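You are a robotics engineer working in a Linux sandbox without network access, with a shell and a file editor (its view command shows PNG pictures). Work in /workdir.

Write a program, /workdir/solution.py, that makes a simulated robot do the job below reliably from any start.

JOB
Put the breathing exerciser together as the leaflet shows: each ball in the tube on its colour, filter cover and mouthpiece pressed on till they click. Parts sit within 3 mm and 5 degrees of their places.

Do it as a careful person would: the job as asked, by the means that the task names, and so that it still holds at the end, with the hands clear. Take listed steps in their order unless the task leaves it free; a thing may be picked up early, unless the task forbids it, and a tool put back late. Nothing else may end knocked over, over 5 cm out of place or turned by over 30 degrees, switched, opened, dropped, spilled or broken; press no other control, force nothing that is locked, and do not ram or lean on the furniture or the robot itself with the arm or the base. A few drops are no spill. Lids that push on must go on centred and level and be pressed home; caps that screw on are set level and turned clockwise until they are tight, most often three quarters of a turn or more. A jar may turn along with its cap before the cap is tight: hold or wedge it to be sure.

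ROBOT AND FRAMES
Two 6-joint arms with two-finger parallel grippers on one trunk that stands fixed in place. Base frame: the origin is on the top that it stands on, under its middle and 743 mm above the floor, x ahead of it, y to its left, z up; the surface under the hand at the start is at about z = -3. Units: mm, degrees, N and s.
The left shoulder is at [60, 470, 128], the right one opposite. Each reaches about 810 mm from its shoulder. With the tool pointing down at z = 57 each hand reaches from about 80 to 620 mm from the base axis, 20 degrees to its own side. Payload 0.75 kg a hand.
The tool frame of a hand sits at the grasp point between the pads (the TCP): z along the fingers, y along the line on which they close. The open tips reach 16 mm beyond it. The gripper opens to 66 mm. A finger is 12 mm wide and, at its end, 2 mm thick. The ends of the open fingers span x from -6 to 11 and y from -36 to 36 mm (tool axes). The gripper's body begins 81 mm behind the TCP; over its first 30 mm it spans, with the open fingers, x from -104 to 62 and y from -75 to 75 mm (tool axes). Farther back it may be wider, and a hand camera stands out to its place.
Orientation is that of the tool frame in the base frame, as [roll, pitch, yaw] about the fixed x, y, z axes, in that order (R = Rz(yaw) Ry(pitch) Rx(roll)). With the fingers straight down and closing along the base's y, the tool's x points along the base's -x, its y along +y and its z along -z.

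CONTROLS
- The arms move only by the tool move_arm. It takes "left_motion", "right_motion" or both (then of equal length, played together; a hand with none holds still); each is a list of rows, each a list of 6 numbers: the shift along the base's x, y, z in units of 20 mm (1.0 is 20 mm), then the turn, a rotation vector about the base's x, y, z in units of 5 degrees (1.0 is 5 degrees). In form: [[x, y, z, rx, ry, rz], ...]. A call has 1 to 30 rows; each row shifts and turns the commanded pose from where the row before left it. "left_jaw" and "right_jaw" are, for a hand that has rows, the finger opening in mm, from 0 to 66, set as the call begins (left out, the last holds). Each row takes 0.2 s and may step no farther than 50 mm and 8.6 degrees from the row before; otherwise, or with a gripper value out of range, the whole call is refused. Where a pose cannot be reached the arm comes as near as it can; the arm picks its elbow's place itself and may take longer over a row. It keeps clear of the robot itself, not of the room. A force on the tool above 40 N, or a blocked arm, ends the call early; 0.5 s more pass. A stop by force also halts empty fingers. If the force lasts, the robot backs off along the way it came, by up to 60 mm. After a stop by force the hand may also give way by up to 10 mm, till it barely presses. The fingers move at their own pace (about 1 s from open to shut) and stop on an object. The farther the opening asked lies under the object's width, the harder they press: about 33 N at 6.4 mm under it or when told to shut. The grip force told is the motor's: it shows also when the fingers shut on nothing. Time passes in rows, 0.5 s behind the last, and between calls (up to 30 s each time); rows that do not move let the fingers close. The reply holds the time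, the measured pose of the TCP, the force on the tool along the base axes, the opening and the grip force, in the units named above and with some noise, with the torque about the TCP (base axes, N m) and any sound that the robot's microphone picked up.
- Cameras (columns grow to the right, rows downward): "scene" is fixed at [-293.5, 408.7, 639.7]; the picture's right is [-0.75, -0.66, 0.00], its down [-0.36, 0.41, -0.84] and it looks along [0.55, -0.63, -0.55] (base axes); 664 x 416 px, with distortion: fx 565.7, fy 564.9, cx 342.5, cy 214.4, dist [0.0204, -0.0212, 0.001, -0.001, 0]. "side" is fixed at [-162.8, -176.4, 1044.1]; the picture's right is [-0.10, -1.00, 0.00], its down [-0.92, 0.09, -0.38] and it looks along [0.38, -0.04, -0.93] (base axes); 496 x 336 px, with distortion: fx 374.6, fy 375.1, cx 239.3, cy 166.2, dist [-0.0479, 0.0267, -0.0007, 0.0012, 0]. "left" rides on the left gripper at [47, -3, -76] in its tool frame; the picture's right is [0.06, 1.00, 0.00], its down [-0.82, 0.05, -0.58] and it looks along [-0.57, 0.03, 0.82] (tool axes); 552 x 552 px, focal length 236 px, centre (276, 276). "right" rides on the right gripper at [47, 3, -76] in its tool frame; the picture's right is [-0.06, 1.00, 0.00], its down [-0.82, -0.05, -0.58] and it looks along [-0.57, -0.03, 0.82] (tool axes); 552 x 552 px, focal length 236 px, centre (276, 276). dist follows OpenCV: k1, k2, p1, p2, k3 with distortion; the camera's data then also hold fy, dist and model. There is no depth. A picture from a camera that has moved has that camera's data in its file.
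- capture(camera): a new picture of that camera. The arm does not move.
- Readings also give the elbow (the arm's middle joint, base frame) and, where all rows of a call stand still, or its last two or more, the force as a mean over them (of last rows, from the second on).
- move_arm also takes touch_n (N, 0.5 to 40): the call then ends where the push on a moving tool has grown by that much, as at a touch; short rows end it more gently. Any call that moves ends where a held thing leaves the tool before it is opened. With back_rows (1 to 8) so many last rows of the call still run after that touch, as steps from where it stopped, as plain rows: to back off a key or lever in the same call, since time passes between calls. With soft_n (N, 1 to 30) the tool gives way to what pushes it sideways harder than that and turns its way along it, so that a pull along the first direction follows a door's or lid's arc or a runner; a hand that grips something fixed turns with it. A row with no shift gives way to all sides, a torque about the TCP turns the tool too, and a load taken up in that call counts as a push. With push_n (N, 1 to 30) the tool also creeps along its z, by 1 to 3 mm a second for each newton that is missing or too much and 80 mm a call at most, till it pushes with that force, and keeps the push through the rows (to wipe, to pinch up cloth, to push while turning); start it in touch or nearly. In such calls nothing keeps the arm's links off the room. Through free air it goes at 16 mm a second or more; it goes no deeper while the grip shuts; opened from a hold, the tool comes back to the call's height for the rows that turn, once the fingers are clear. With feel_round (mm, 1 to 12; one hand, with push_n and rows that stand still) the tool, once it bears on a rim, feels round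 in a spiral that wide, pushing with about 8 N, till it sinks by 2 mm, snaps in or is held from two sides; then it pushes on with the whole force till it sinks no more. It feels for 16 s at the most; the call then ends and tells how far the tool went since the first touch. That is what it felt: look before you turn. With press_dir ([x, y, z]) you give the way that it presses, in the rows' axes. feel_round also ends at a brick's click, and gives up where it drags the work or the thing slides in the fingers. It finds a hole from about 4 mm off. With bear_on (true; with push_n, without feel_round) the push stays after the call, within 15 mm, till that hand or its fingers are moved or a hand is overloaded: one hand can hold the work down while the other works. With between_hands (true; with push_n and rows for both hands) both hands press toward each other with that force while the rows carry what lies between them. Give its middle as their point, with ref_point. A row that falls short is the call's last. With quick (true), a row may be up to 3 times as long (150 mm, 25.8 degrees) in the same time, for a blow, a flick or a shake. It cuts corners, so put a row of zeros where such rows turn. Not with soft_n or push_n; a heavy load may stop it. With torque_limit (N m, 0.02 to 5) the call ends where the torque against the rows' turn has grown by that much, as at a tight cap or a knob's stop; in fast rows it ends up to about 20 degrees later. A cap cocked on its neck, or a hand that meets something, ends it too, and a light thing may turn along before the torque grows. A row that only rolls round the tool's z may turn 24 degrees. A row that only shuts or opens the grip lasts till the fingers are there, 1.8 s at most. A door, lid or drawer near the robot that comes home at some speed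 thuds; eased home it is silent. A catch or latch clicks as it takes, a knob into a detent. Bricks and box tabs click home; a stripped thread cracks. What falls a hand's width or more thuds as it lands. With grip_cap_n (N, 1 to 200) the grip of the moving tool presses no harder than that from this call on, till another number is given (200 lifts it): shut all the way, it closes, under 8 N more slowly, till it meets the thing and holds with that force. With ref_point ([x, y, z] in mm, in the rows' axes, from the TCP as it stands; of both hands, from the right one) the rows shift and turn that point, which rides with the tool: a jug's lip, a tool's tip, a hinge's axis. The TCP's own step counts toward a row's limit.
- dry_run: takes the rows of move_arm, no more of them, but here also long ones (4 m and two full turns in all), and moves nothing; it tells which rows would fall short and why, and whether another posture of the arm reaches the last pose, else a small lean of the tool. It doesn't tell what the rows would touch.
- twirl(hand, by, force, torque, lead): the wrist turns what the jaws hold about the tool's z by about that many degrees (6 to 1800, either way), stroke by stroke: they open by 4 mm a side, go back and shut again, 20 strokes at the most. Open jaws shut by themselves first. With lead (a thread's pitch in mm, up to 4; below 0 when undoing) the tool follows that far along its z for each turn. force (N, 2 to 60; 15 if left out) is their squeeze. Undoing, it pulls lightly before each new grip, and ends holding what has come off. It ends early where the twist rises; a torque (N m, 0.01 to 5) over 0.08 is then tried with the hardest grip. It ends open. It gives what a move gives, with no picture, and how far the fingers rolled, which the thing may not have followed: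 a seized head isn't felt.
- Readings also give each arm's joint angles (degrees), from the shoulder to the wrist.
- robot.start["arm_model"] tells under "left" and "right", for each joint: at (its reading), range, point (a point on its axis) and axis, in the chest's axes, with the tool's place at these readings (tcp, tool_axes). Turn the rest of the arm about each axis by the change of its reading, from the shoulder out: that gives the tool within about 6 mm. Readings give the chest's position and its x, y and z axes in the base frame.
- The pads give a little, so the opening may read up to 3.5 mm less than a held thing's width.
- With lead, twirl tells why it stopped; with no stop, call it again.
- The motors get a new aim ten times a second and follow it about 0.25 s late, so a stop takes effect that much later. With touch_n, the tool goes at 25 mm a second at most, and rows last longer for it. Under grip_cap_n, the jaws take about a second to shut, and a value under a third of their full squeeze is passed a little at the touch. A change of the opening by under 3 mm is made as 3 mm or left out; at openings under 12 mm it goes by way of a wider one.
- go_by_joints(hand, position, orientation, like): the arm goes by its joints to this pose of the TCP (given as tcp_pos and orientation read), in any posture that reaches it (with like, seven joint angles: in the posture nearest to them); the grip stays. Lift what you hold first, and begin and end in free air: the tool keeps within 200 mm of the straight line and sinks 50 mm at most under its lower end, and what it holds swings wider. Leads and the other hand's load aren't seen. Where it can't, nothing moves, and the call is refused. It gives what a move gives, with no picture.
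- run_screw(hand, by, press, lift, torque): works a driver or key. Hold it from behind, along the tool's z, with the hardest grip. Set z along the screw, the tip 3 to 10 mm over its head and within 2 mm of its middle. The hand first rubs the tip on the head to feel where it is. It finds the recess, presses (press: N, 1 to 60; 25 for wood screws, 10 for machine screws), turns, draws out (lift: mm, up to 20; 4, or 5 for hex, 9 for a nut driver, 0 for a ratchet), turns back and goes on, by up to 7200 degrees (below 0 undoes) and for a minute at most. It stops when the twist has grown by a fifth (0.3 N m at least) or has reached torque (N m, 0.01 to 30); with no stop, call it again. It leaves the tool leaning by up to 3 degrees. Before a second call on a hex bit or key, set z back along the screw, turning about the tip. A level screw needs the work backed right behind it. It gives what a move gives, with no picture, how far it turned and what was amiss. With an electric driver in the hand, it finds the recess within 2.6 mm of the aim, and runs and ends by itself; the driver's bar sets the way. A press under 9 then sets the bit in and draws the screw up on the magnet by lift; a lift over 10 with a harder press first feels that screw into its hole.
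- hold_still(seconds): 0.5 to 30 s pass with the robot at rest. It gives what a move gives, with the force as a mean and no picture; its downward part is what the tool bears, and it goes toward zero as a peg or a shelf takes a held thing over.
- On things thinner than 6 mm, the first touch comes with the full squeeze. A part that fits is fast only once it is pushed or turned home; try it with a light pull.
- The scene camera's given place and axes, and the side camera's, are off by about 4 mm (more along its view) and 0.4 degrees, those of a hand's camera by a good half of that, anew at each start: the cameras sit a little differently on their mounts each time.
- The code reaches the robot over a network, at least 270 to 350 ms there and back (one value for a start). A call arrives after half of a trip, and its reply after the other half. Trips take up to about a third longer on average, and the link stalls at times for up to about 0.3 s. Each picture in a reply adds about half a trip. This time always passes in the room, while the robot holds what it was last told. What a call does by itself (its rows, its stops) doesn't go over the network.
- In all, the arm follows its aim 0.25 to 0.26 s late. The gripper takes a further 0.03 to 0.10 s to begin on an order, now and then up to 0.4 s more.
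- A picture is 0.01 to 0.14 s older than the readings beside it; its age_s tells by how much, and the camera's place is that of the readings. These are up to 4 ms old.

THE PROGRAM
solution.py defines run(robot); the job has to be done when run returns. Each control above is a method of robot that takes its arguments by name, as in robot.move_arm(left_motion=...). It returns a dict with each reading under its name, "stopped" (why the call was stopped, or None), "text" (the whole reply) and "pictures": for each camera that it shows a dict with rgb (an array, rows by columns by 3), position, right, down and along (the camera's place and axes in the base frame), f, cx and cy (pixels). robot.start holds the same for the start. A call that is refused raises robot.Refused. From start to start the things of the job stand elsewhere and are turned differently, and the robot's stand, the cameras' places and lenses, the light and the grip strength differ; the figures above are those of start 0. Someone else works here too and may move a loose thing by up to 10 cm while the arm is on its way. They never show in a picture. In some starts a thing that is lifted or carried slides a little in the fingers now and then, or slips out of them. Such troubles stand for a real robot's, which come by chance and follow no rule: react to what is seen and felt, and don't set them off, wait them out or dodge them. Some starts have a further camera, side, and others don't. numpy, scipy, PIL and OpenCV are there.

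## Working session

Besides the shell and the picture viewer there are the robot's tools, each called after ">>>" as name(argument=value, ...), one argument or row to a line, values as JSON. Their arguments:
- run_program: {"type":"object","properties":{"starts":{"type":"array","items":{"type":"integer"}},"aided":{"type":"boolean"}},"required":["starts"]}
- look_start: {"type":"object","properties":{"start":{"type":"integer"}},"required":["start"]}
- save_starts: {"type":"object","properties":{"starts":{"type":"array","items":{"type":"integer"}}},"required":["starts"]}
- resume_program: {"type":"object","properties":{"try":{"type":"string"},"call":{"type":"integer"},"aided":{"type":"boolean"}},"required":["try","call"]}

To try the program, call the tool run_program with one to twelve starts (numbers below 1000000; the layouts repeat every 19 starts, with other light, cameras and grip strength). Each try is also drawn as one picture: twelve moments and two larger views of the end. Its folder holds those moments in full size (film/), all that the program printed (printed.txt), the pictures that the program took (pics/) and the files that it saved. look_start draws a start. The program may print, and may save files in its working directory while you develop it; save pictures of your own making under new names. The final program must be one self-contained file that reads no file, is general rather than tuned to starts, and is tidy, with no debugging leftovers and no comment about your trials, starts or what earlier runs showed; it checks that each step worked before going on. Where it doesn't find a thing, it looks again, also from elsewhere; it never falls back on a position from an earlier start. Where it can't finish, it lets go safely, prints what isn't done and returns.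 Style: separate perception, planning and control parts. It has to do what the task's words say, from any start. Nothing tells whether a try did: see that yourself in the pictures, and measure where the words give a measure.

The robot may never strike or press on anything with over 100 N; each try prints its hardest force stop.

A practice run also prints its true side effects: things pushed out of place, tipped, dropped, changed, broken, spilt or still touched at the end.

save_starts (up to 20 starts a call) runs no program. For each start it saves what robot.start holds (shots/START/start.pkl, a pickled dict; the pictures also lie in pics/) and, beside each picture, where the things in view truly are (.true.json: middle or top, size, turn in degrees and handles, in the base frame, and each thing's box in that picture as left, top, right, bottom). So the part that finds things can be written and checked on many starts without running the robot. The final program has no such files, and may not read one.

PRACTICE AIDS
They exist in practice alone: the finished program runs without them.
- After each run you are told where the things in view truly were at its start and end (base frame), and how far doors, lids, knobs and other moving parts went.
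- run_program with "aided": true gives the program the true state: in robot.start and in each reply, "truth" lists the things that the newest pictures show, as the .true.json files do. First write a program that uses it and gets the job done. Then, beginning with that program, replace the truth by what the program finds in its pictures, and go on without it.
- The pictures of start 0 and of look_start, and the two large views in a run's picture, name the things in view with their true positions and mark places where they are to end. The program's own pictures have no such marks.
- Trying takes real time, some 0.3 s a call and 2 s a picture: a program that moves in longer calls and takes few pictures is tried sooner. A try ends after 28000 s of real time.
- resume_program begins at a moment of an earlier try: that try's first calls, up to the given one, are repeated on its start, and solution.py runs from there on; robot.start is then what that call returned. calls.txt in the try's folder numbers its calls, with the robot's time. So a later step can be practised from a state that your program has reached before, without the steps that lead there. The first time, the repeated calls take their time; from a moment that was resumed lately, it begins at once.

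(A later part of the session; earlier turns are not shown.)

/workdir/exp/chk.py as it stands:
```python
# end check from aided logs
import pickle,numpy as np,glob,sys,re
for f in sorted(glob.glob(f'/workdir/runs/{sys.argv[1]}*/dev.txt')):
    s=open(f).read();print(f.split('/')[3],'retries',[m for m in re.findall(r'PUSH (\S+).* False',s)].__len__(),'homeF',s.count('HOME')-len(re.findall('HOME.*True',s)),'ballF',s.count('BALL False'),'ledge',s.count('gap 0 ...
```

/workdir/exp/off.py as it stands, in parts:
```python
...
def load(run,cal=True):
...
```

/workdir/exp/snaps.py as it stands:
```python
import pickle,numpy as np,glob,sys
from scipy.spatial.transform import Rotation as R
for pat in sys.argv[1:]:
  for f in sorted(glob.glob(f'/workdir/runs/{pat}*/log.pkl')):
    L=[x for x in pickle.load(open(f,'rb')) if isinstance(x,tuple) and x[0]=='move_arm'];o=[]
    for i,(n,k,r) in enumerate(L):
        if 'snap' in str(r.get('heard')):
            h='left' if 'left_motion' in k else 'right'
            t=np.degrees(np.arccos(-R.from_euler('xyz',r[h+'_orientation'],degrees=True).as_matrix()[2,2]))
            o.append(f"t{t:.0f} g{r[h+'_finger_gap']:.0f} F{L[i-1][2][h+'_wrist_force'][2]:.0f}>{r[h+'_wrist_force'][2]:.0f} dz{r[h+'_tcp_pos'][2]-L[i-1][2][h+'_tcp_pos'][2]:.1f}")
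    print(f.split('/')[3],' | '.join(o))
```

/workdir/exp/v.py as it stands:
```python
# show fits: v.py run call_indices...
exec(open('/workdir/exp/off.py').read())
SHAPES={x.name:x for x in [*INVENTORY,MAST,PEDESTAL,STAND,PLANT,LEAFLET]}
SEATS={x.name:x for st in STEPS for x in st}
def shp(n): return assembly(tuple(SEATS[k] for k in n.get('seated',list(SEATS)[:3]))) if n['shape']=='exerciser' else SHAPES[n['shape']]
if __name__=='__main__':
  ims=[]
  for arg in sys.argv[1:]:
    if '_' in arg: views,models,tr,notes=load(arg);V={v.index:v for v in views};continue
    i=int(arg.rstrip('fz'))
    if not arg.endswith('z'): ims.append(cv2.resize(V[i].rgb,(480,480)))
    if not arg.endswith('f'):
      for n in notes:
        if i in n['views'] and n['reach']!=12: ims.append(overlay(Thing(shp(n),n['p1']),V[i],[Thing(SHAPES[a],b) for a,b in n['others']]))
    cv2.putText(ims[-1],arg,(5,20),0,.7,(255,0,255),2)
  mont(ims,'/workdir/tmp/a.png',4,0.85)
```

>>> run_program(
  starts=[1912,1913,1914,1915,1916,1917,1918,1904,1905,1902,1909,1910],
  aided=true,
)

```text
start 1912: the program ran to its end; ended at 708 s after 472 calls; force stops 0; side effects: none; picture: runs/019_start1912/film.png
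truly, at the start (base frame, mm): exerciser base middle [223.0, -45.0, 5.0], turned -148.0 degrees; clear tube middle [298.0, 422.0, 42.0], turned 59.0 degrees; red ball middle [234.0, 284.0, 2.0], turned 105.0 degrees; clear tube middle [225.0, 84.0, 42.0], turned -59.0 degrees; yellow ball middle [465.0, 212.0, 2.0], turned 83.0 degrees; clear tube middle [261.0, 168.0, 42.0], turned 77.0 degrees; green ball middle [439.0, -12.0, 2.0], turned 140.0 degrees; top bridge middle [351.0, -148.0, 3.0], turned -152.0 degrees; filter middle [448.0, -103.0, 4.0], turned -28.0 degrees; filter cover middle [296.0, -355.0, 14.0], turned 22.0 degrees; mouthpiece middle [441.0, -383.0, 6.0], turned -161.0 degrees; drying board middle [355.0, 250.0, 3.0], turned -76.0 degrees; exerciser leaflet middle [595.0, -48.0, 125.0], turned -76.0 degrees
truly, at the end (base frame, mm): exerciser base middle [223.0, -46.0, 5.0], turned -148.0 degrees; clear tube middle [253.0, -37.0, 54.0], turned 103.0 degrees; red ball middle [290.0, -14.0, 14.0], turned -24.0 degrees; clear tube middle [291.0, -12.0, 54.0], turned -39.0 degrees; yellow ball middle [253.0, -36.0, 14.0], turned -35.0 degrees; clear tube middle [214.0, -61.0, 54.0], turned 75.0 degrees; green ball middle [214.0, -61.0, 14.0], turned 116.0 degrees; top bridge middle [253.0, -36.0, 105.0], turned -148.0 degrees; filter middle [162.0, -94.0, 16.0], turned -33.0 degrees; filter cover middle [161.0, -95.0, 27.0], turned -26.0 degrees; mouthpiece middle [161.0, -95.0, 59.0], turned -171.0 degrees; pot of basil middle [477.0, 581.0, 117.0], turned -64.0 degrees; drying board middle [355.0, 250.0, 3.0], turned -76.0 degrees
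The exerciser is put together.

start 1913: the program ran to its end; ended at 774 s after 476 calls; force stops 0; side effects: none; picture: runs/019_start1913/film.png
truly, at the start (base frame, mm): exerciser base middle [258.0, -107.0, 8.0], turned 149.0 degrees; clear tube middle [386.0, 41.0, 8.0], turned 165.0 degrees; red ball middle [520.0, 342.0, 5.0], turned 111.0 degrees; clear tube middle [451.0, 27.0, 45.0], turned 44.0 degrees; yellow ball middle [505.0, 63.0, 5.0], turned 71.0 degrees; clear tube middle [240.0, 85.0, 45.0], turned -26.0 degrees; green ball middle [340.0, 153.0, 5.0], turned 124.0 degrees; top bridge middle [419.0, -285.0, 6.0], turned 5.0 degrees; filter middle [446.0, -331.0, 7.0], turned 102.0 degrees; filter cover middle [457.0, -114.0, 17.0], turned -99.0 degrees; mouthpiece middle [389.0, -480.0, 8.0], turned 158.0 degrees; drying board middle [440.0, 199.0, 6.0], turned -85.0 degrees; exerciser leaflet middle [655.0, -59.0, 127.0], turned -87.0 degrees
truly, at the end (base frame, mm): exerciser base middle [258.0, -107.0, 8.0], turned 149.0 degrees; clear tube middle [280.0, -129.0, 57.0], turned 165.0 degrees; red ball middle [319.0, -152.0, 17.0], turned 139.0 degrees; clear tube middle [241.0, -106.0, 57.0], turned 21.0 degrees; yellow ball middle [280.0, -129.0, 17.0], turned 56.0 degrees; clear tube middle [318.0, -152.0, 57.0], turned -45.0 degrees; green ball middle [241.0, -106.0, 17.0], turned 63.0 degrees; top bridge middle [280.0, -129.0, 108.0], turned -31.0 degrees; filter middle [188.0, -73.0, 19.0], turned 72.0 degrees; filter cover middle [187.0, -73.0, 29.0], turned -154.0 degrees; mouthpiece middle [188.0, -73.0, 61.0], turned -155.0 degrees; pot of basil middle [616.0, 504.0, 120.0], turned -73.0 degrees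; drying board middle [440.0, 199.0, 6.0], turned -85.0 degrees
The exerciser is put together.

start 1914: the program ran to its end; ended at 684 s after 437 calls; force stops 0; side effects: none; picture: runs/019_start1914/film.png
truly, at the start (base frame, mm): exerciser base middle [177.0, -57.0, 7.0], turned -172.0 degrees; clear tube middle [370.0, -57.0, 44.0], turned 125.0 degrees; red ball middle [562.0, 198.0, 4.0], turned 2.0 degrees; clear tube middle [358.0, 338.0, 44.0], turned 108.0 degrees; yellow ball middle [224.0, 228.0, 4.0], turned -34.0 degrees; clear tube middle [424.0, 349.0, 44.0], turned 29.0 degrees; green ball middle [418.0, 6.0, 4.0], turned -57.0 degrees; top bridge middle [352.0, -371.0, 5.0], turned -8.0 degrees; filter middle [440.0, -80.0, 6.0], turned -152.0 degrees; filter cover middle [312.0, -215.0, 16.0], turned -7.0 degrees; mouthpiece middle [340.0, -501.0, 7.0], turned -3.0 degrees; drying board middle [423.0, 165.0, 5.0], turned -94.0 degrees; exerciser leaflet middle [609.0, -84.0, 127.0], turned -94.0 degrees
truly, at the end (base frame, mm): exerciser base middle [177.0, -55.0, 7.0], turned -172.0 degrees; clear tube middle [252.0, -52.0, 56.0], turned 133.0 degrees; red ball middle [254.0, -53.0, 16.0], turned -62.0 degrees; clear tube middle [163.0, -65.0, 56.0], turned 25.0 degrees; yellow ball middle [207.0, -59.0, 16.0], turned -22.0 degrees; clear tube middle [208.0, -58.0, 56.0], turned 44.0 degrees; green ball middle [163.0, -65.0, 16.0], turned -108.0 degrees; top bridge middle [208.0, -59.0, 107.0], turned 8.0 degrees; filter middle [101.0, -74.0, 18.0], turned -134.0 degrees; filter cover middle [101.0, -74.0, 29.0], turned -86.0 degrees; mouthpiece middle [101.0, -74.0, 60.0], turned -141.0 degrees
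The exerciser is put together.

start 1915: the program ran to its end; ended at 752 s after 486 calls; force stops 0; side effects: none; picture: runs/019_start1915/film.png
truly, at the start (base frame, mm): exerciser base middle [217.0, -51.0, 5.0], turned -149.0 degrees; clear tube middle [545.0, 157.0, 42.0], turned 61.0 degrees; red ball middle [366.0, -228.0, 2.0], turned -22.0 degrees; clear tube middle [237.0, 110.0, 42.0], turned -49.0 degrees; yellow ball middle [423.0, -21.0, 2.0], turned 159.0 degrees; clear tube middle [399.0, 267.0, 42.0], turned -82.0 degrees; green ball middle [539.0, 209.0, 2.0], turned -34.0 degrees; top bridge middle [379.0, -439.0, 3.0], turned -113.0 degrees; filter middle [369.0, -122.0, 4.0], turned -153.0 degrees; filter cover middle [113.0, -290.0, 14.0], turned -152.0 degrees; mouthpiece middle [268.0, -203.0, 5.0], turned 87.0 degrees; drying board middle [411.0, 114.0, 3.0], turned -88.0 degrees; exerciser leaflet middle [617.0, -130.0, 125.0], turned -88.0 degrees; pot of basil middle [603.0, 409.0, 117.0], turned -76.0 degrees
truly, at the end (base frame, mm): exerciser base middle [217.0, -52.0, 5.0], turned -148.0 degrees; clear tube middle [246.0, -43.0, 54.0], turned -58.0 degrees; red ball middle [285.0, -18.0, 14.0], turned -36.0 degrees; clear tube middle [208.0, -66.0, 54.0], turned -44.0 degrees; yellow ball middle [247.0, -42.0, 14.0], turned 101.0 degrees; clear tube middle [285.0, -18.0, 54.0], turned -110.0 degrees; green ball middle [209.0, -66.0, 14.0], turned -109.0 degrees; top bridge middle [247.0, -42.0, 105.0], turned -148.0 degrees; filter middle [155.0, -99.0, 16.0], turned -175.0 degrees; filter cover middle [155.0, -100.0, 27.0], turned -42.0 degrees; mouthpiece middle [156.0, -100.0, 58.0], turned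 -107.0 degrees; pot of basil middle [603.0, 409.0, 117.0], turned -76.0 degrees
Looking again: the mouthpiece isn't where it was.
The exerciser is put together.

start 1916: the program ran to its end; ended at 704 s after 467 calls; force stops 0; side effects: none; picture: runs/019_start1916/film.png
truly, at the start (base frame, mm): exerciser base middle [254.0, 40.0, 10.0], turned -180.0 degrees; clear tube middle [539.0, 403.0, 11.0], turned 166.0 degrees; red ball middle [491.0, 96.0, 7.0], turned 0.0 degrees; clear tube middle [298.0, 281.0, 47.0], turned -49.0 degrees; yellow ball middle [378.0, 119.0, 7.0], turned 121.0 degrees; clear tube middle [355.0, 280.0, 47.0], turned 122.0 degrees; green ball middle [342.0, 162.0, 7.0], turned 12.0 degrees; top bridge middle [270.0, -342.0, 8.0], turned 135.0 degrees; filter middle [262.0, -229.0, 9.0], turned -48.0 degrees; filter cover middle [106.0, -55.0, 19.0], turned 31.0 degrees; mouthpiece middle [347.0, -110.0, 10.0], turned -118.0 degrees; drying board middle [494.0, 251.0, 8.0], turned -104.0 degrees; exerciser leaflet middle [646.0, 60.0, 130.0], turned -103.0 degrees
truly, at the end (base frame, mm): exerciser base middle [254.0, 38.0, 10.0], turned -179.0 degrees; clear tube middle [285.0, 30.0, 59.0], turned -149.0 degrees; red ball middle [329.0, 30.0, 19.0], turned 62.0 degrees; clear tube middle [330.0, 30.0, 59.0], turned -51.0 degrees; yellow ball middle [285.0, 30.0, 19.0], turned 89.0 degrees; clear tube middle [239.0, 29.0, 59.0], turned 65.0 degrees; green ball middle [240.0, 29.0, 19.0], turned 58.0 degrees; top bridge middle [285.0, 30.0, 110.0], turned 1.0 degrees; filter middle [176.0, 29.0, 21.0], turned -81.0 degrees; filter cover middle [176.0, 29.0, 32.0], turned -41.0 degrees; mouthpiece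 middle [176.0, 28.0, 63.0], turned -121.0 degrees; drying board middle [494.0, 251.0, 8.0], turned -104.0 degrees
The exerciser is put together.

start 1917: the program ran to its end; ended at 610 s after 413 calls; force stops 0; side effects: none; picture: runs/019_start1917/film.png
truly, at the start (base frame, mm): exerciser base middle [212.0, -194.0, 12.0], turned -101.0 degrees; clear tube middle [331.0, -120.0, 49.0], turned -177.0 degrees; red ball middle [535.0, 154.0, 9.0], turned -112.0 degrees; clear tube middle [393.0, 76.0, 57.0], turned 161.0 degrees; yellow ball middle [454.0, -221.0, 9.0], turned -84.0 degrees; clear tube middle [174.0, -42.0, 49.0], turned -8.0 degrees; green ball middle [340.0, -61.0, 9.0], turned 11.0 degrees; top bridge middle [443.0, -445.0, 10.0], turned 51.0 degrees; filter middle [385.0, -103.0, 11.0], turned -27.0 degrees; filter cover middle [215.0, -389.0, 21.0], turned -10.0 degrees; mouthpiece middle [376.0, -319.0, 12.0], turned 113.0 degrees; drying board middle [371.0, 148.0, 10.0], turned -78.0 degrees; exerciser leaflet middle [596.0, -117.0, 131.0], turned -87.0 degrees
truly, at the end (base frame, mm): exerciser base middle [210.0, -197.0, 12.0], turned -102.0 degrees; clear tube middle [233.0, -125.0, 61.0], turned -160.0 degrees; red ball middle [232.0, -125.0, 21.0], turned 164.0 degrees; clear tube middle [224.0, -169.0, 61.0], turned 175.0 degrees; yellow ball middle [224.0, -170.0, 21.0], turned -67.0 degrees; clear tube middle [215.0, -214.0, 61.0], turned -15.0 degrees; green ball middle [216.0, -214.0, 21.0], turned 40.0 degrees; top bridge middle [224.0, -169.0, 112.0], turned 78.0 degrees; filter middle [202.0, -276.0, 23.0], turned -14.0 degrees; filter cover middle [202.0, -275.0, 33.0], turned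 -68.0 degrees; mouthpiece middle [202.0, -275.0, 64.0], turned -55.0 degrees; pot of basil middle [573.0, 423.0, 124.0], turned -75.0 degrees
The exerciser is put together.

start 1918: the program ran to its end; ended at 639 s after 438 calls; force stops 0; side effects: none; picture: runs/019_start1918/film.png
truly, at the start (base frame, mm): exerciser base middle [187.0, -12.0, 11.0], turned -131.0 degrees; clear tube middle [232.0, 314.0, 48.0], turned 107.0 degrees; red ball middle [472.0, -3.0, 8.0], turned -58.0 degrees; clear tube middle [354.0, 418.0, 48.0], turned 158.0 degrees; yellow ball middle [376.0, 282.0, 16.0], turned -59.0 degrees; clear tube middle [604.0, 320.0, 48.0], turned -15.0 degrees; green ball middle [537.0, 285.0, 8.0], turned -46.0 degrees; top bridge middle [521.0, -309.0, 9.0], turned 37.0 degrees; filter middle [343.0, 48.0, 10.0], turned 116.0 degrees; filter cover middle [359.0, -11.0, 20.0], turned 53.0 degrees; mouthpiece middle [376.0, -220.0, 11.0], turned 167.0 degrees; drying board middle [408.0, 247.0, 9.0], turned -88.0 degrees; exerciser leaflet middle [642.0, 16.0, 131.0], turned -87.0 degrees
truly, at the end (base frame, mm): exerciser base middle [188.0, -12.0, 11.0], turned -132.0 degrees; clear tube middle [184.0, -28.0, 60.0], turned 63.0 degrees; red ball middle [244.0, 38.0, 20.0], turned -131.0 degrees; clear tube middle [244.0, 39.0, 60.0], turned 100.0 degrees; yellow ball middle [213.0, 5.0, 20.0], turned -133.0 degrees; clear tube middle [214.0, 4.0, 60.0], turned -133.0 degrees; green ball middle [184.0, -28.0, 20.0], turned -85.0 degrees; top bridge middle [214.0, 5.0, 111.0], turned 48.0 degrees; filter middle [142.0, -75.0, 22.0], turned 66.0 degrees; filter cover middle [142.0, -76.0, 33.0], turned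 39.0 degrees; mouthpiece middle [142.0, -76.0, 64.0], turned -132.0 degrees; drying board middle [408.0, 247.0, 9.0], turned -88.0 degrees; pot of basil middle [619.0, 556.0, 123.0], turned -75.0 degrees
The exerciser is put together.

start 1904: the program ran to its end; ended at 726 s after 473 calls; force stops 0; side effects: none; picture: runs/019_start1904/film.png
truly, at the start (base frame, mm): exerciser base middle [385.0, -65.0, 9.0], turned -96.0 degrees; clear tube middle [274.0, 14.0, 46.0], turned 1.0 degrees; red ball middle [531.0, 5.0, 6.0], turned 149.0 degrees; clear tube middle [502.0, -73.0, 46.0], turned -23.0 degrees; yellow ball middle [370.0, 179.0, 6.0], turned 155.0 degrees; clear tube middle [371.0, 93.0, 46.0], turned -68.0 degrees; green ball middle [636.0, 152.0, 6.0], turned 46.0 degrees; top bridge middle [522.0, -450.0, 7.0], turned 58.0 degrees; filter middle [460.0, -144.0, 8.0], turned -123.0 degrees; filter cover middle [331.0, -275.0, 18.0], turned -90.0 degrees; mouthpiece middle [222.0, -145.0, 9.0], turned -169.0 degrees; drying board middle [491.0, 176.0, 7.0], turned -95.0 degrees; exerciser leaflet middle [667.0, -90.0, 128.0], turned -95.0 degrees
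truly, at the end (base frame, mm): exerciser base middle [385.0, -65.0, 9.0], turned -96.0 degrees; clear tube middle [391.0, -81.0, 58.0], turned -16.0 degrees; red ball middle [401.0, 9.0, 18.0], turned 127.0 degrees; clear tube middle [396.0, -36.0, 58.0], turned 25.0 degrees; yellow ball middle [396.0, -34.0, 18.0], turned 90.0 degrees; clear tube middle [401.0, 9.0, 58.0], turned -64.0 degrees; green ball middle [392.0, -80.0, 18.0], turned 37.0 degrees; top bridge middle [396.0, -36.0, 109.0], turned 84.0 degrees; filter middle [385.0, -143.0, 20.0], turned -140.0 degrees; filter cover middle [384.0, -143.0, 30.0], turned -10.0 degrees; mouthpiece middle [385.0, -143.0, 62.0], turned -73.0 degrees
Looking again: the bridge isn't where it was.
The exerciser is put together.

start 1905: the program ran to its end; ended at 678 s after 450 calls; force stops 0; side effects: none; picture: runs/019_start1905/film.png
truly, at the start (base frame, mm): exerciser base middle [239.0, 79.0, 9.0], turned -140.0 degrees; clear tube middle [314.0, 294.0, 46.0], turned 29.0 degrees; red ball middle [257.0, 314.0, 6.0], turned 53.0 degrees; clear tube middle [496.0, 403.0, 54.0], turned 123.0 degrees; yellow ball middle [407.0, 89.0, 6.0], turned 105.0 degrees; clear tube middle [485.0, 322.0, 54.0], turned -151.0 degrees; green ball middle [459.0, 176.0, 6.0], turned -55.0 degrees; top bridge middle [299.0, -255.0, 7.0], turned -116.0 degrees; filter middle [427.0, 2.0, 8.0], turned 48.0 degrees; filter cover middle [373.0, -127.0, 18.0], turned 174.0 degrees; mouthpiece middle [176.0, -259.0, 9.0], turned -89.0 degrees; drying board middle [432.0, 339.0, 7.0], turned -98.0 degrees; exerciser leaflet middle [588.0, 45.0, 128.0], turned -95.0 degrees
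truly, at the end (base frame, mm): exerciser base middle [239.0, 77.0, 9.0], turned -140.0 degrees; clear tube middle [302.0, 120.0, 58.0], turned 16.0 degrees; red ball middle [303.0, 120.0, 18.0], turned -41.0 degrees; clear tube middle [233.0, 62.0, 58.0], turned 85.0 degrees; yellow ball middle [268.0, 91.0, 18.0], turned 25.0 degrees; clear tube middle [268.0, 91.0, 58.0], turned 66.0 degrees; green ball middle [234.0, 63.0, 18.0], turned -135.0 degrees; top bridge middle [268.0, 90.0, 109.0], turned 40.0 degrees; filter middle [185.0, 21.0, 20.0], turned 57.0 degrees; filter cover middle [185.0, 21.0, 30.0], turned -136.0 degrees; mouthpiece middle [185.0, 21.0, 62.0], turned -71.0 degrees; drying board middle [432.0, 339.0, 7.0], turned -98.0 degrees
Looking again: the bridge isn't where it was.
The exerciser is put together.

start 1902: the program ran to its end; ended at 724 s after 470 calls; force stops 0; side effects: none; picture: runs/019_start1902/film.png
truly, at the start (base frame, mm): exerciser base middle [301.0, -96.0, 5.0], turned 13.0 degrees; clear tube middle [338.0, 198.0, 42.0], turned -110.0 degrees; red ball middle [360.0, 348.0, 2.0], turned 20.0 degrees; clear tube middle [237.0, 34.0, 42.0], turned -87.0 degrees; yellow ball middle [614.0, 270.0, 2.0], turned 97.0 degrees; clear tube middle [466.0, 0.0, 42.0], turned 154.0 degrees; green ball middle [360.0, 50.0, 2.0], turned -119.0 degrees; top bridge middle [311.0, -469.0, 3.0], turned -40.0 degrees; filter middle [526.0, -312.0, 4.0], turned -144.0 degrees; filter cover middle [380.0, -272.0, 14.0], turned 7.0 degrees; mouthpiece middle [593.0, -333.0, 5.0], turned 119.0 degrees; drying board middle [450.0, 179.0, 3.0], turned -87.0 degrees; exerciser leaflet middle [667.0, -64.0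, 124.0], turned -86.0 degrees
truly, at the end (base frame, mm): exerciser base middle [301.0, -96.0, 5.0], turned 13.0 degrees; clear tube middle [226.0, -104.0, 54.0], turned -147.0 degrees; red ball middle [227.0, -105.0, 14.0], turned -33.0 degrees; clear tube middle [314.0, -85.0, 54.0], turned -98.0 degrees; yellow ball middle [270.0, -93.0, 14.0], turned 16.0 degrees; clear tube middle [270.0, -95.0, 54.0], turned 113.0 degrees; green ball middle [313.0, -85.0, 14.0], turned -154.0 degrees; top bridge middle [270.0, -94.0, 105.0], turned 12.0 degrees; filter middle [375.0, -70.0, 16.0], turned 33.0 degrees; filter cover middle [375.0, -71.0, 26.0], turned 5.0 degrees; mouthpiece middle [375.0, -71.0, 58.0], turned -59.0 degrees; pot of basil middle [632.0, 480.0, 117.0], turned -75.0 degrees
The exerciser is put together.

start 1909: the program ran to its end; ended at 798 s after 516 calls; force stops 0; side effects: none; picture: runs/019_start1909/film.png
truly, at the start (base frame, mm): exerciser base middle [358.0, -60.0, 5.0], turned -163.0 degrees; clear tube middle [193.0, 178.0, 42.0], turned -179.0 degrees; red ball middle [303.0, 138.0, 2.0], turned 176.0 degrees; clear tube middle [88.0, 199.0, 42.0], turned 151.0 degrees; yellow ball middle [165.0, -48.0, 2.0], turned -46.0 degrees; clear tube middle [119.0, 30.0, 42.0], turned -66.0 degrees; green ball middle [250.0, 31.0, 2.0], turned -95.0 degrees; top bridge middle [483.0, -312.0, 3.0], turned 71.0 degrees; filter middle [360.0, 110.0, 4.0], turned -59.0 degrees; filter cover middle [320.0, -198.0, 14.0], turned 86.0 degrees; mouthpiece middle [391.0, -161.0, 6.0], turned -142.0 degrees; drying board middle [362.0, 284.0, 3.0], turned -85.0 degrees; exerciser leaflet middle [581.0, 51.0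, 125.0], turned -85.0 degrees
truly, at the end (base frame, mm): exerciser base middle [357.0, -62.0, 5.0], turned -164.0 degrees; clear tube middle [389.0, -61.0, 54.0], turned 117.0 degrees; red ball middle [431.0, -48.0, 14.0], turned -177.0 degrees; clear tube middle [432.0, -48.0, 54.0], turned 147.0 degrees; yellow ball middle [389.0, -61.0, 14.0], turned -104.0 degrees; clear tube middle [345.0, -74.0, 54.0], turned -60.0 degrees; green ball middle [345.0, -74.0, 14.0], turned -151.0 degrees; top bridge middle [389.0, -61.0, 105.0], turned 16.0 degrees; filter middle [285.0, -92.0, 16.0], turned -63.0 degrees; filter cover middle [285.0, -92.0, 27.0], turned 105.0 degrees; mouthpiece middle [285.0, -91.0, 58.0], turned 79.0 degrees; drying board middle [362.0, 284.0, 3.0], turned -85.0 degrees; pot of basil middle [538.0, 589.0, 117.0], turned -73.0 degrees
Looking again: the mouthpiece isn't where it was.
The exerciser is put together.

start 1910: the program ran to its end; ended at 842 s after 549 calls; force stops 0; side effects: none; picture: runs/019_start1910/film.png
truly, at the start (base frame, mm): exerciser base middle [278.0, -96.0, 4.0], turned -88.0 degrees; clear tube middle [223.0, 205.0, 41.0], turned 114.0 degrees; red ball middle [276.0, 336.0, 1.0], turned 128.0 degrees; clear tube middle [463.0, 363.0, 41.0], turned 112.0 degrees; yellow ball middle [410.0, -14.0, 1.0], turned -44.0 degrees; clear tube middle [334.0, 27.0, 5.0], turned -177.0 degrees; green ball middle [482.0, 259.0, 1.0], turned -180.0 degrees; top bridge middle [223.0, -391.0, 2.0], turned -180.0 degrees; filter middle [471.0, -341.0, 3.0], turned 140.0 degrees; filter cover middle [376.0, -310.0, 13.0], turned -41.0 degrees; mouthpiece middle [455.0, -273.0, 5.0],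 turned 162.0 degrees; drying board middle [398.0, 188.0, 2.0], turned -88.0 degrees; exerciser leaflet middle [599.0, -67.0, 124.0], turned -89.0 degrees
truly, at the end (base frame, mm): exerciser base middle [278.0, -99.0, 4.0], turned -89.0 degrees; clear tube middle [285.0, -24.0, 53.0], turned 108.0 degrees; red ball middle [285.0, -23.0, 13.0], turned 66.0 degrees; clear tube middle [286.0, -69.0, 53.0], turned -71.0 degrees; yellow ball middle [285.0, -68.0, 13.0], turned 5.0 degrees; clear tube middle [286.0, -114.0, 53.0], turned 69.0 degrees; green ball middle [286.0, -114.0, 13.0], turned 97.0 degrees; top bridge middle [286.0, -69.0, 104.0], turned -89.0 degrees; filter cover middle [287.0, -177.0, 26.0], turned -3.0 degrees; mouthpiece middle [287.0, -176.0, 57.0], turned -73.0 degrees; pot of basil middle [589.0, 484.0, 116.0], turned -76.0 degrees; drying board middle [398.0, 188.0, 2.0], turned -88.0 degrees
Looking again: the arm can't reach there.
The exerciser is put together.
```

```bash
cd /workdir; python exp/chk.py 019; python exp/snaps.py 019; grep -h "UNSEEN\|STRAY" runs/019*/dev.txt | grep -v "\[\] 0.0s" | cut -c1-100| awk '{$1="";$2="";print}' | sort | uniq -c | sort -rn | head; grep -B14 -A6 "can't reach" runs/019_start1910/dev.txt | cut -c1-190; grep -h "SEEN bridge" runs/019*/dev.txt | cut -c1-100 | head -40
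```

```text
019_start1902 retries 0 homeF 1 ballF 0 ledge 1 picks 11
019_start1904 retries 0 homeF 3 ballF 0 ledge 1 picks 11
019_start1905 retries 0 homeF 1 ballF 0 ledge 1 picks 11
019_start1909 retries 2 homeF 0 ballF 0 ledge 1 picks 11
019_start1910 retries 4 homeF 0 ballF 0 ledge 1 picks 11
019_start1912 retries 0 homeF 2 ballF 0 ledge 1 picks 11
019_start1913 retries 1 homeF 0 ballF 0 ledge 1 picks 11
019_start1914 retries 0 homeF 0 ballF 0 ledge 1 picks 10
019_start1915 retries 1 homeF 0 ballF 0 ledge 1 picks 12
019_start1916 retries 0 homeF 0 ballF 0 ledge 1 picks 11
019_start1917 retries 0 homeF 0 ballF 0 ledge 1 picks 10
019_start1918 retries 0 homeF 0 ballF 0 ledge 1 picks 10
019_start1902 t25 g39 F14>18 dz-1.0 | t55 g22 F6>11 dz-0.8
019_start1904 t19 g38 F14>16 dz-1.0 | t52 g23 F17>16 dz-3.3
019_start1905 t19 g38 F15>16 dz-1.3 | t59 g23 F15>15 dz-3.8
019_start1909 t20 g38 F13>15 dz-1.1 | t49 g22 F16>18 dz-1.6
019_start1910 t16 g38 F19>21 dz-0.5 | t48 g23 F17>18 dz-1.3
019_start1912 t19 g38 F10>8 dz-0.7 | t47 g23 F15>14 dz-2.1
019_start1913 t20 g38 F19>22 dz-1.1 | t49 g23 F18>15 dz-3.0
019_start1914 t39 g38 F18>18 dz-1.0 | t59 g22 F13>14 dz-1.3
019_start1915 t19 g39 F15>15 dz-0.7 | t48 g22 F16>16 dz-2.5
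019_start1916 t20 g38 F13>18 dz-0.8 | t39 g23 F23>24 dz-8.1
019_start1917 t20 g38 F4>16 dz-1.3 | t49 g23 F16>15 dz-1.8
019_start1918 t19 g39 F9>14 dz-0.7 | t51 g23 F11>11 dz-1.4
      9   UNSEEN [] 0.7s
      5   UNSEEN [] 0.8s
      1   UNSEEN [] 0.4s
      1   UNSEEN [] 0.3s
      1   UNSEEN ['tube on green', 'tube on red', 'tube on yellow'] 0.0s
      1   STRAY tube on yellow False 0.3s
      1   STRAY tube on red False 0.3s
      1   STRAY tube on green False 0.3s
[111   210]     sink/press 0 [294.3 -66.7  21.7] F [ 0.  -1.4  1.3] gap 26.5
[112   212]     sink/press 0 [292.5 -67.2  18.9] F [ 3.8 -6.8  4.9] gap 26.4
[113   213]     sink/press 0 [292.6 -67.2  18.9] F [ 1.4 -1.3  2.9] gap 26.4
[114   214]     sink/press 0 [292.5 -66.1  14.7] F [-2.5  7.4 -0.6] gap 26.4
[115   215]     sink/press 0 [292.4 -65.5  12. ] F [-3.1  6.5  0.3] gap 26.4
[116   216]     sink/press 0 [293.  -66.2  11.4] F [-0.7  1.   2.9] gap 26.4
[117   217]     sink/press 0 [293.1 -66.8   9. ] F [-0.7 -0.6  2.6] gap 26.4
[118   218]     sink/press 0 [293.2 -67.1   7.9] F [-0.4 -0.2  5.6] gap 26.4
[119   219]     sink/press 0 [293.3 -68.5   8.2] F [-5.2 11.3  4.9] gap 26.4
[120   220]     sink/press 0 [293.3 -68.6   8.2] F [-0.4  3.5  8.8] gap 26.4
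[122   222]   fit tube held [293.8 -69.6  62. ] d [ 0.  -0.3  3.3] [ 2.4 -0.  -0. ] 0.84
[122   222]   fit tube held [293.8 -69.7  62.5] d [ 0.  -0.4  3.8] [ 2.6 -0.   0. ] 0.85
[122   222]   PUSH tube on yellow True short 1.7 [ 0.8 -0.7] 13
[124   225]   gap 43.0 43.4 0.2
[124   225] SETBACK the arm can't reach there
[125   226]   travel left [294.4 -67.2 140. ] err [ 0.2 -0.  -0.2  0.1 -0.2 -0.1] 0.0s
[126   228]   gap 66 66.0 0.1
[127   232]   travel left [265.1 -36.8 206.3] err [-0.4 -0.7 -0.4  0.2  0.2  0.2] 0.0s
[129   235]   travel left [388.9  98.8 279.6] err [ 2.3  1.4 -2.5  0.3 -0.   0.3] 0.0s
[131   239]   travel left [163.6  94.5 350.9] err [-0.3 -0.8  1.7 -0.2  0.1 -0.3] 0.0s
[133   242]   travel left [324.   30.5 273.3] err [-0.   0.1  0.3  0.2 -0.   0. ] 0.0s
[299   477]   SEEN bridge [-0.8  1.6  4.9 -1.5  4.9  0.6]
[309   494]   SEEN bridge [-0.1  0.3  0.2  1.4  0.4 -0. ]
[469   718]   SEEN bridge [-0.   0.2  0.2  0.8  0.2 -0.1]
[343   541]   SEEN bridge [-0.4 -0.4  2.5 -2.5  0.1 -0.6]
[472   721]   SEEN bridge [-0.2 -0.6  0.2  0.3  1.  -0.1]
[317   490]   SEEN bridge [-0.1 -0.1  0.2  0.4 -0.7 -0.3]
[449   672]   SEEN bridge [ 0.2  0.4 -0.3  1.  -0.1 -0.6]
[354   545]   SEEN bridge [-0.1 -0.2  2.6 -0.3  2.5  0.3]
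[457   694]   SEEN bridge [ 0.2 -0.   0.1 -0.5 -0.2 -0.1]
[515   793]   SEEN bridge [-0.   0.1  0.1  0.6 -0.2 -0.2]
[333   544]   SEEN bridge [-0.1 -0.  -0.   0.2  0.2  0.3]
[548   837]   SEEN bridge [-0.2 -0.6  0.1  0.2  0.3  0.5]
[305   468]   SEEN bridge [-0.   0.1  0.4  0.1  0.3  0. ]
[471   702]   SEEN bridge [-0.   0.2 -0.   0.6  0.1  0.1]
[326   542]   SEEN bridge [ 0.1  0.3  1.9  1.1  1.8 -0.1]
[475   769]   SEEN bridge [ 0.   0.1  0.3  0.7 -0.6  0.1]
[301   474]   SEEN bridge [ 0.   0.1  0.6  0.1  0.4 -0.2]
[436   678]   SEEN bridge [-0.2 -0.2 -0.   0.1 -0.2  0. ]
[306   468]   SEEN bridge [ 0.1 -0.3  2.4 -1.3  2.4  0.3]
[408   615]   SEEN bridge [ 0.2  0.2 -0.1  0.8  0.1 -0.1]
[485   746]   SEEN bridge [-0.1  0.1  0.3  0.5  0.1 -0.1]
[314   479]   SEEN bridge [0.1 0.1 0.4 0.1 0.5 0. ]
[466   698]   SEEN bridge [ 0.2 -0.3  0.8 -0.   0.5  0.2]
[288   433]   SEEN bridge [ 0.4  1.7 -1.8 -0.2  0.2  0. ]
[412   604]   SEEN bridge [ 0.1  0.1  0.3 -0.1  0.2  0.1]
[307   451]   SEEN bridge [ 0.2  0.4 -0.1  0.1  0.4  0.1]
[437   633]   SEEN bridge [ 0.1 -0.   0.7  0.3 -0.4  0. ]
```

```bash
cd /workdir; grep -A42 "PUSH bridge" runs/019_start1912/dev.txt | cut -c1-150; cat exp/snaps.py; cat exp/chk.py
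```

```text
[277   431]   PUSH bridge True short 0.6 [-0.9 -0.1] 10
[279   434]   gap 53.0 52.9 0.0
[281   438]   gap 0 0.0 20.8
[282   440]   travel right [288.9 -12.8 161. ] err [-1.5  0.1  0.9 -0.1  0.1  0.3] 0.0s
[284   442]     sink/press 0 [289.1 -12.6 149.1] F [0.3 1.1 2.1] gap 0.0
[285   443]     sink/press 0 [289.1 -14.8 143.2] F [-2.8 -5.4 -1.1] gap 0.0
[286   444]     sink/press 0 [289.9 -13.2 142.4] F [0.4 1.3 1.7] gap 0.0
[287   445]     sink/press 0 [289.9 -11.8 141.3] F [-0.1 -0.6  7.5] gap 0.0
[288   446]     sink/press 0 [289.7 -12.3 141.5] F [0.3 1.  7.9] gap 0.0
[289   448]     sink/press 0 [290.4 -11.4 141.5] F [ 0.3 -0.1 10.2] gap 0.0
[292   452]   travel right [214.3 -59.6 159.5] err [-1.8 -1.5 -0.2 -0.   0.1  0.3] 0.0s
[294   455]     sink/press 0 [213.6 -59.  149.3] F [0.  0.6 1.7] gap 0.0
[295   456]     sink/press 0 [215.1 -59.6 146.7] F [0.7 1.7 1.4] gap 0.0
[296   457]     sink/press 0 [215.1 -59.5 144.8] F [-0.4 -1.3  0.6] gap 0.0
[297   458]     sink/press 0 [215.1 -59.4 142.4] F [0.9 1.1 3. ] gap 0.0
[298   459]     sink/press 0 [215.  -59.6 140. ] F [1.7 1.8 7.8] gap 0.0
[299   460]     sink/press 0 [214.8 -59.3 140. ] F [-1.4 -5.2  6.2] gap 0.0
[300   462]     sink/press 0 [214.9 -59.3 140. ] F [-1.  -3.2 10.3] gap 0.0
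[303   466]   travel right [249.8 -35.8 189.6] err [-1.1 -0.6 -0.3  0.1 -0.  -0.1] 0.0s
[304   468]   gap 66 66.0 0.0
[304   468]   TAMPED 24
[305   468]   fit exerciser  [220.  -46.6  61.7] d [0.2 0.2 0.1] [-0.2 -0.  -0.1] 0.77
[305   468]   fit bridge  [249.7 -37.3 113.1] d [0.1 0.1 0.4] [0.1 0.3 0. ] 0.95
[305   468]   SEEN bridge [-0.   0.1  0.4  0.1  0.3  0. ]
[305   468]   HOME bridge True
[305   468] PICK filter right cost 1.5 [ 444.7 -104.6   11.9] -> [158.2 -94.8  23.6] tilt 10 10 held [ 7.3 -0.  32.2]
[306   472]   travel right [ 439.3 -111.8   91.9] err [ 1.6  0.4  0.9 -0.3  0.2 -0.1] 0.1s
[307   473]   gap 39.0 39.0 0.1
[308   473]   fit filter  [ 444.2 -105.2   12.2] d [-0.5 -0.6  0.3] [  0.1  -0.1 -10.7] 0.92
[310   475]   fit filter  [ 444.3 -105.1   12.1] d [ 0.1  0.2 -0.1] [  0.2  -0.1 -23.2] 0.87
[313   478]   home_in 3 [ 0.2  0.1  1.2 -0.2 -0.1  0.3]
[314   480]   gap 15 22.5 28.2
[316   482]   fit filter held [ 443.8 -105.    39.3] d [ 0.1  0.3 -1.1] [ 1.4 -0.8 -0.1] 0.90
[317   487]   travel right [159.5 -93.4  79.7] err [ 0.7  0.6 -1.   0.1 -0.1 -0.1] 0.2s
[318   487]   fit filter held [158.7 -94.2  56.8] d [-0.1 -0.   0.1] [-0.1  0.  -0.1] 0.93
[318   487]   fit exerciser  [220.  -46.3  62. ] d [-0.   0.3  0.4] [-0.  -0.2 -0. ] 0.87
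[320   489]   fit filter held [157.6 -94.5  48. ] d [ 0.2  0.2 -0.4] [ 0.1 -0.2 -0.1] 0.86
[325   494]   home_in 5 [-0.1  0.2 -1.1  0.1  0.  -0.1]
[326   495]     sink/press 0 [158.9 -94.1  26.1] F [-0.3  2.3  1.1] gap 22.5
[327   496]     sink/press 0 [159.1 -93.6  25.6] F [1.  0.6 2. ] gap 22.5
[328   498]     sink/press 0 [159.  -94.4  22.9] F [-0.3 -0.6  1.8] gap 22.5
[329   498]     sink/press 0 [157.4 -94.9  21.2] F [0.8 1.1 3.1] gap 22.5
[330   500]     sink/press 0 [158.  -94.8  19.1] F [0.7 1.9 3.4] gap 22.5
import pickle,numpy as np,glob,sys
from scipy.spatial.transform import Rotation as R
for pat in sys.argv[1:]:
  for f in sorted(glob.glob(f'/workdir/runs/{pat}*/log.pkl')):
    L=[x for x in pickle.load(open(f,'rb')) if isinstance(x,tuple) and x[0]=='move_arm'];o=[]
    for i,(n,k,r) in enumerate(L):
        if 'snap' in str(r.get('heard')):
            h='left' if 'left_motion' in k else 'right'
            t=np.degrees(np.arccos(-R.from_euler('xyz',r[h+'_orientation'],degrees=True).as_matrix()[2,2]))
            o.append(f"t{t:.0f} g{r[h+'_finger_gap']:.0f} F{L[i-1][2][h+'_wrist_force'][2]:.0f}>{r[h+'_wrist_force'][2]:.0f} dz{r[h+'_tcp_pos'][2]-L[i-1][2][h+'_tcp_pos'][2]:.1f}")
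    print(f.split('/')[3],' | '.join(o))
# end check from aided logs
import pickle,numpy as np,glob,sys,re
for f in sorted(glob.glob(f'/workdir/runs/{sys.argv[1]}*/dev.txt')):
    s=open(f).read();print(f.split('/')[3],'retries',[m for m in re.findall(r'PUSH (\S+).* False',s)].__len__(),'homeF',s.count('HOME')-len(re.findall('HOME.*True',s)),'ballF',s.count('BALL False'),'ledge',s.count('gap 0 '),'picks',s.count('PICK'))
```

```bash
cd /workdir; python - <<'E'
import pickle
L=pickle.load(open('runs/019_start1910/log.pkl','rb'))
last=None
for i,(n,k,r) in enumerate(L):
    for t in r.get('truth') or []:
        if t['name']=='filter' and n=='capture': last=(i,t['centre'])
print(last,len(L))
E
grep "PUSH\|SPIGOT" runs/019_start1910/dev.txt runs/019_start1909/dev.txt | cut -c1-130; python exp/v.py 019_start1902 299f 299
```

```text
(548, [288.0, -176.0, 15.0]) 550
runs/019_start1910/dev.txt:[ 81   162]   PUSH tube on red True short 1.6 [ 0.3 -0.6] 13
runs/019_start1910/dev.txt:[122   222]   PUSH tube on yellow True short 1.7 [ 0.8 -0.7] 13
runs/019_start1910/dev.txt:[189   332]   PUSH tube on green True short 1.2 [0.  0.1] 9
runs/019_start1910/dev.txt:[303   503]   PUSH bridge True short 0.9 [ 0.3 -0.4] 11
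runs/019_start1910/dev.txt:[362   580]   PUSH filter True short -2.2 [0.4 0. ] 11
runs/019_start1910/dev.txt:[398   626]   PUSH filter cover True short 2.0 [-2.4 -2. ] 13
runs/019_start1910/dev.txt:[429   679]   SPIGOT [-0.1  0.2]
runs/019_start1910/dev.txt:[439   691]   PUSH mouthpiece False short 35.6 [-0.2  1.2] 8
runs/019_start1910/dev.txt:[446   699]   SPIGOT [-0.1 -0.3]
runs/019_start1910/dev.txt:[460   716]   PUSH mouthpiece False short 36.3 [-0.8 -0.5] 8
runs/019_start1910/dev.txt:[467   724]   SPIGOT [-0.  -0.1]
runs/019_start1910/dev.txt:[482   742]   PUSH mouthpiece False short 36.3 [1.5 0.3] 9
runs/019_start1910/dev.txt:[489   750]   SPIGOT [ 0.2 -0.1]
runs/019_start1910/dev.txt:[502   766]   PUSH mouthpiece False short 33.4 [-0.6  1.7] 6
runs/019_start1910/dev.txt:[509   773]   SPIGOT [ 0.1 -0.7]
runs/019_start1910/dev.txt:[527   797]   PUSH mouthpiece True short 5.1 [ 0.1 -0.7] 15
runs/019_start1909/dev.txt:[ 78   161]   PUSH tube on green True short 0.8 [-0.3 -0.2] 10
runs/019_start1909/dev.txt:[118   218]   PUSH tube on red True short 1.0 [ 0.4 -0.1] 13
runs/019_start1909/dev.txt:[166   288]   PUSH tube on yellow False short 35.0 [-2.6  3.3] 11
runs/019_start1909/dev.txt:[190   318]   PUSH tube on yellow False short 30.9 [-4.6 -3. ] 11
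runs/019_start1909/dev.txt:[215   348]   PUSH tube on yellow True short 0.2 [4.5 1.3] 13
runs/019_start1909/dev.txt:[327   507]   PUSH bridge True short 0.5 [0.4 0.7] 11
runs/019_start1909/dev.txt:[388   589]   PUSH filter True short -0.1 [-0.2 -0.2] 10
runs/019_start1909/dev.txt:[432   646]   PUSH filter cover True short 2.2 [-0.   0.2] 14
runs/019_start1909/dev.txt:[477   730]   SPIGOT [-0.9 -0.1]
runs/019_start1909/dev.txt:[495   754]   PUSH mouthpiece True short 3.9 [-1.2 -0.1] 13
```

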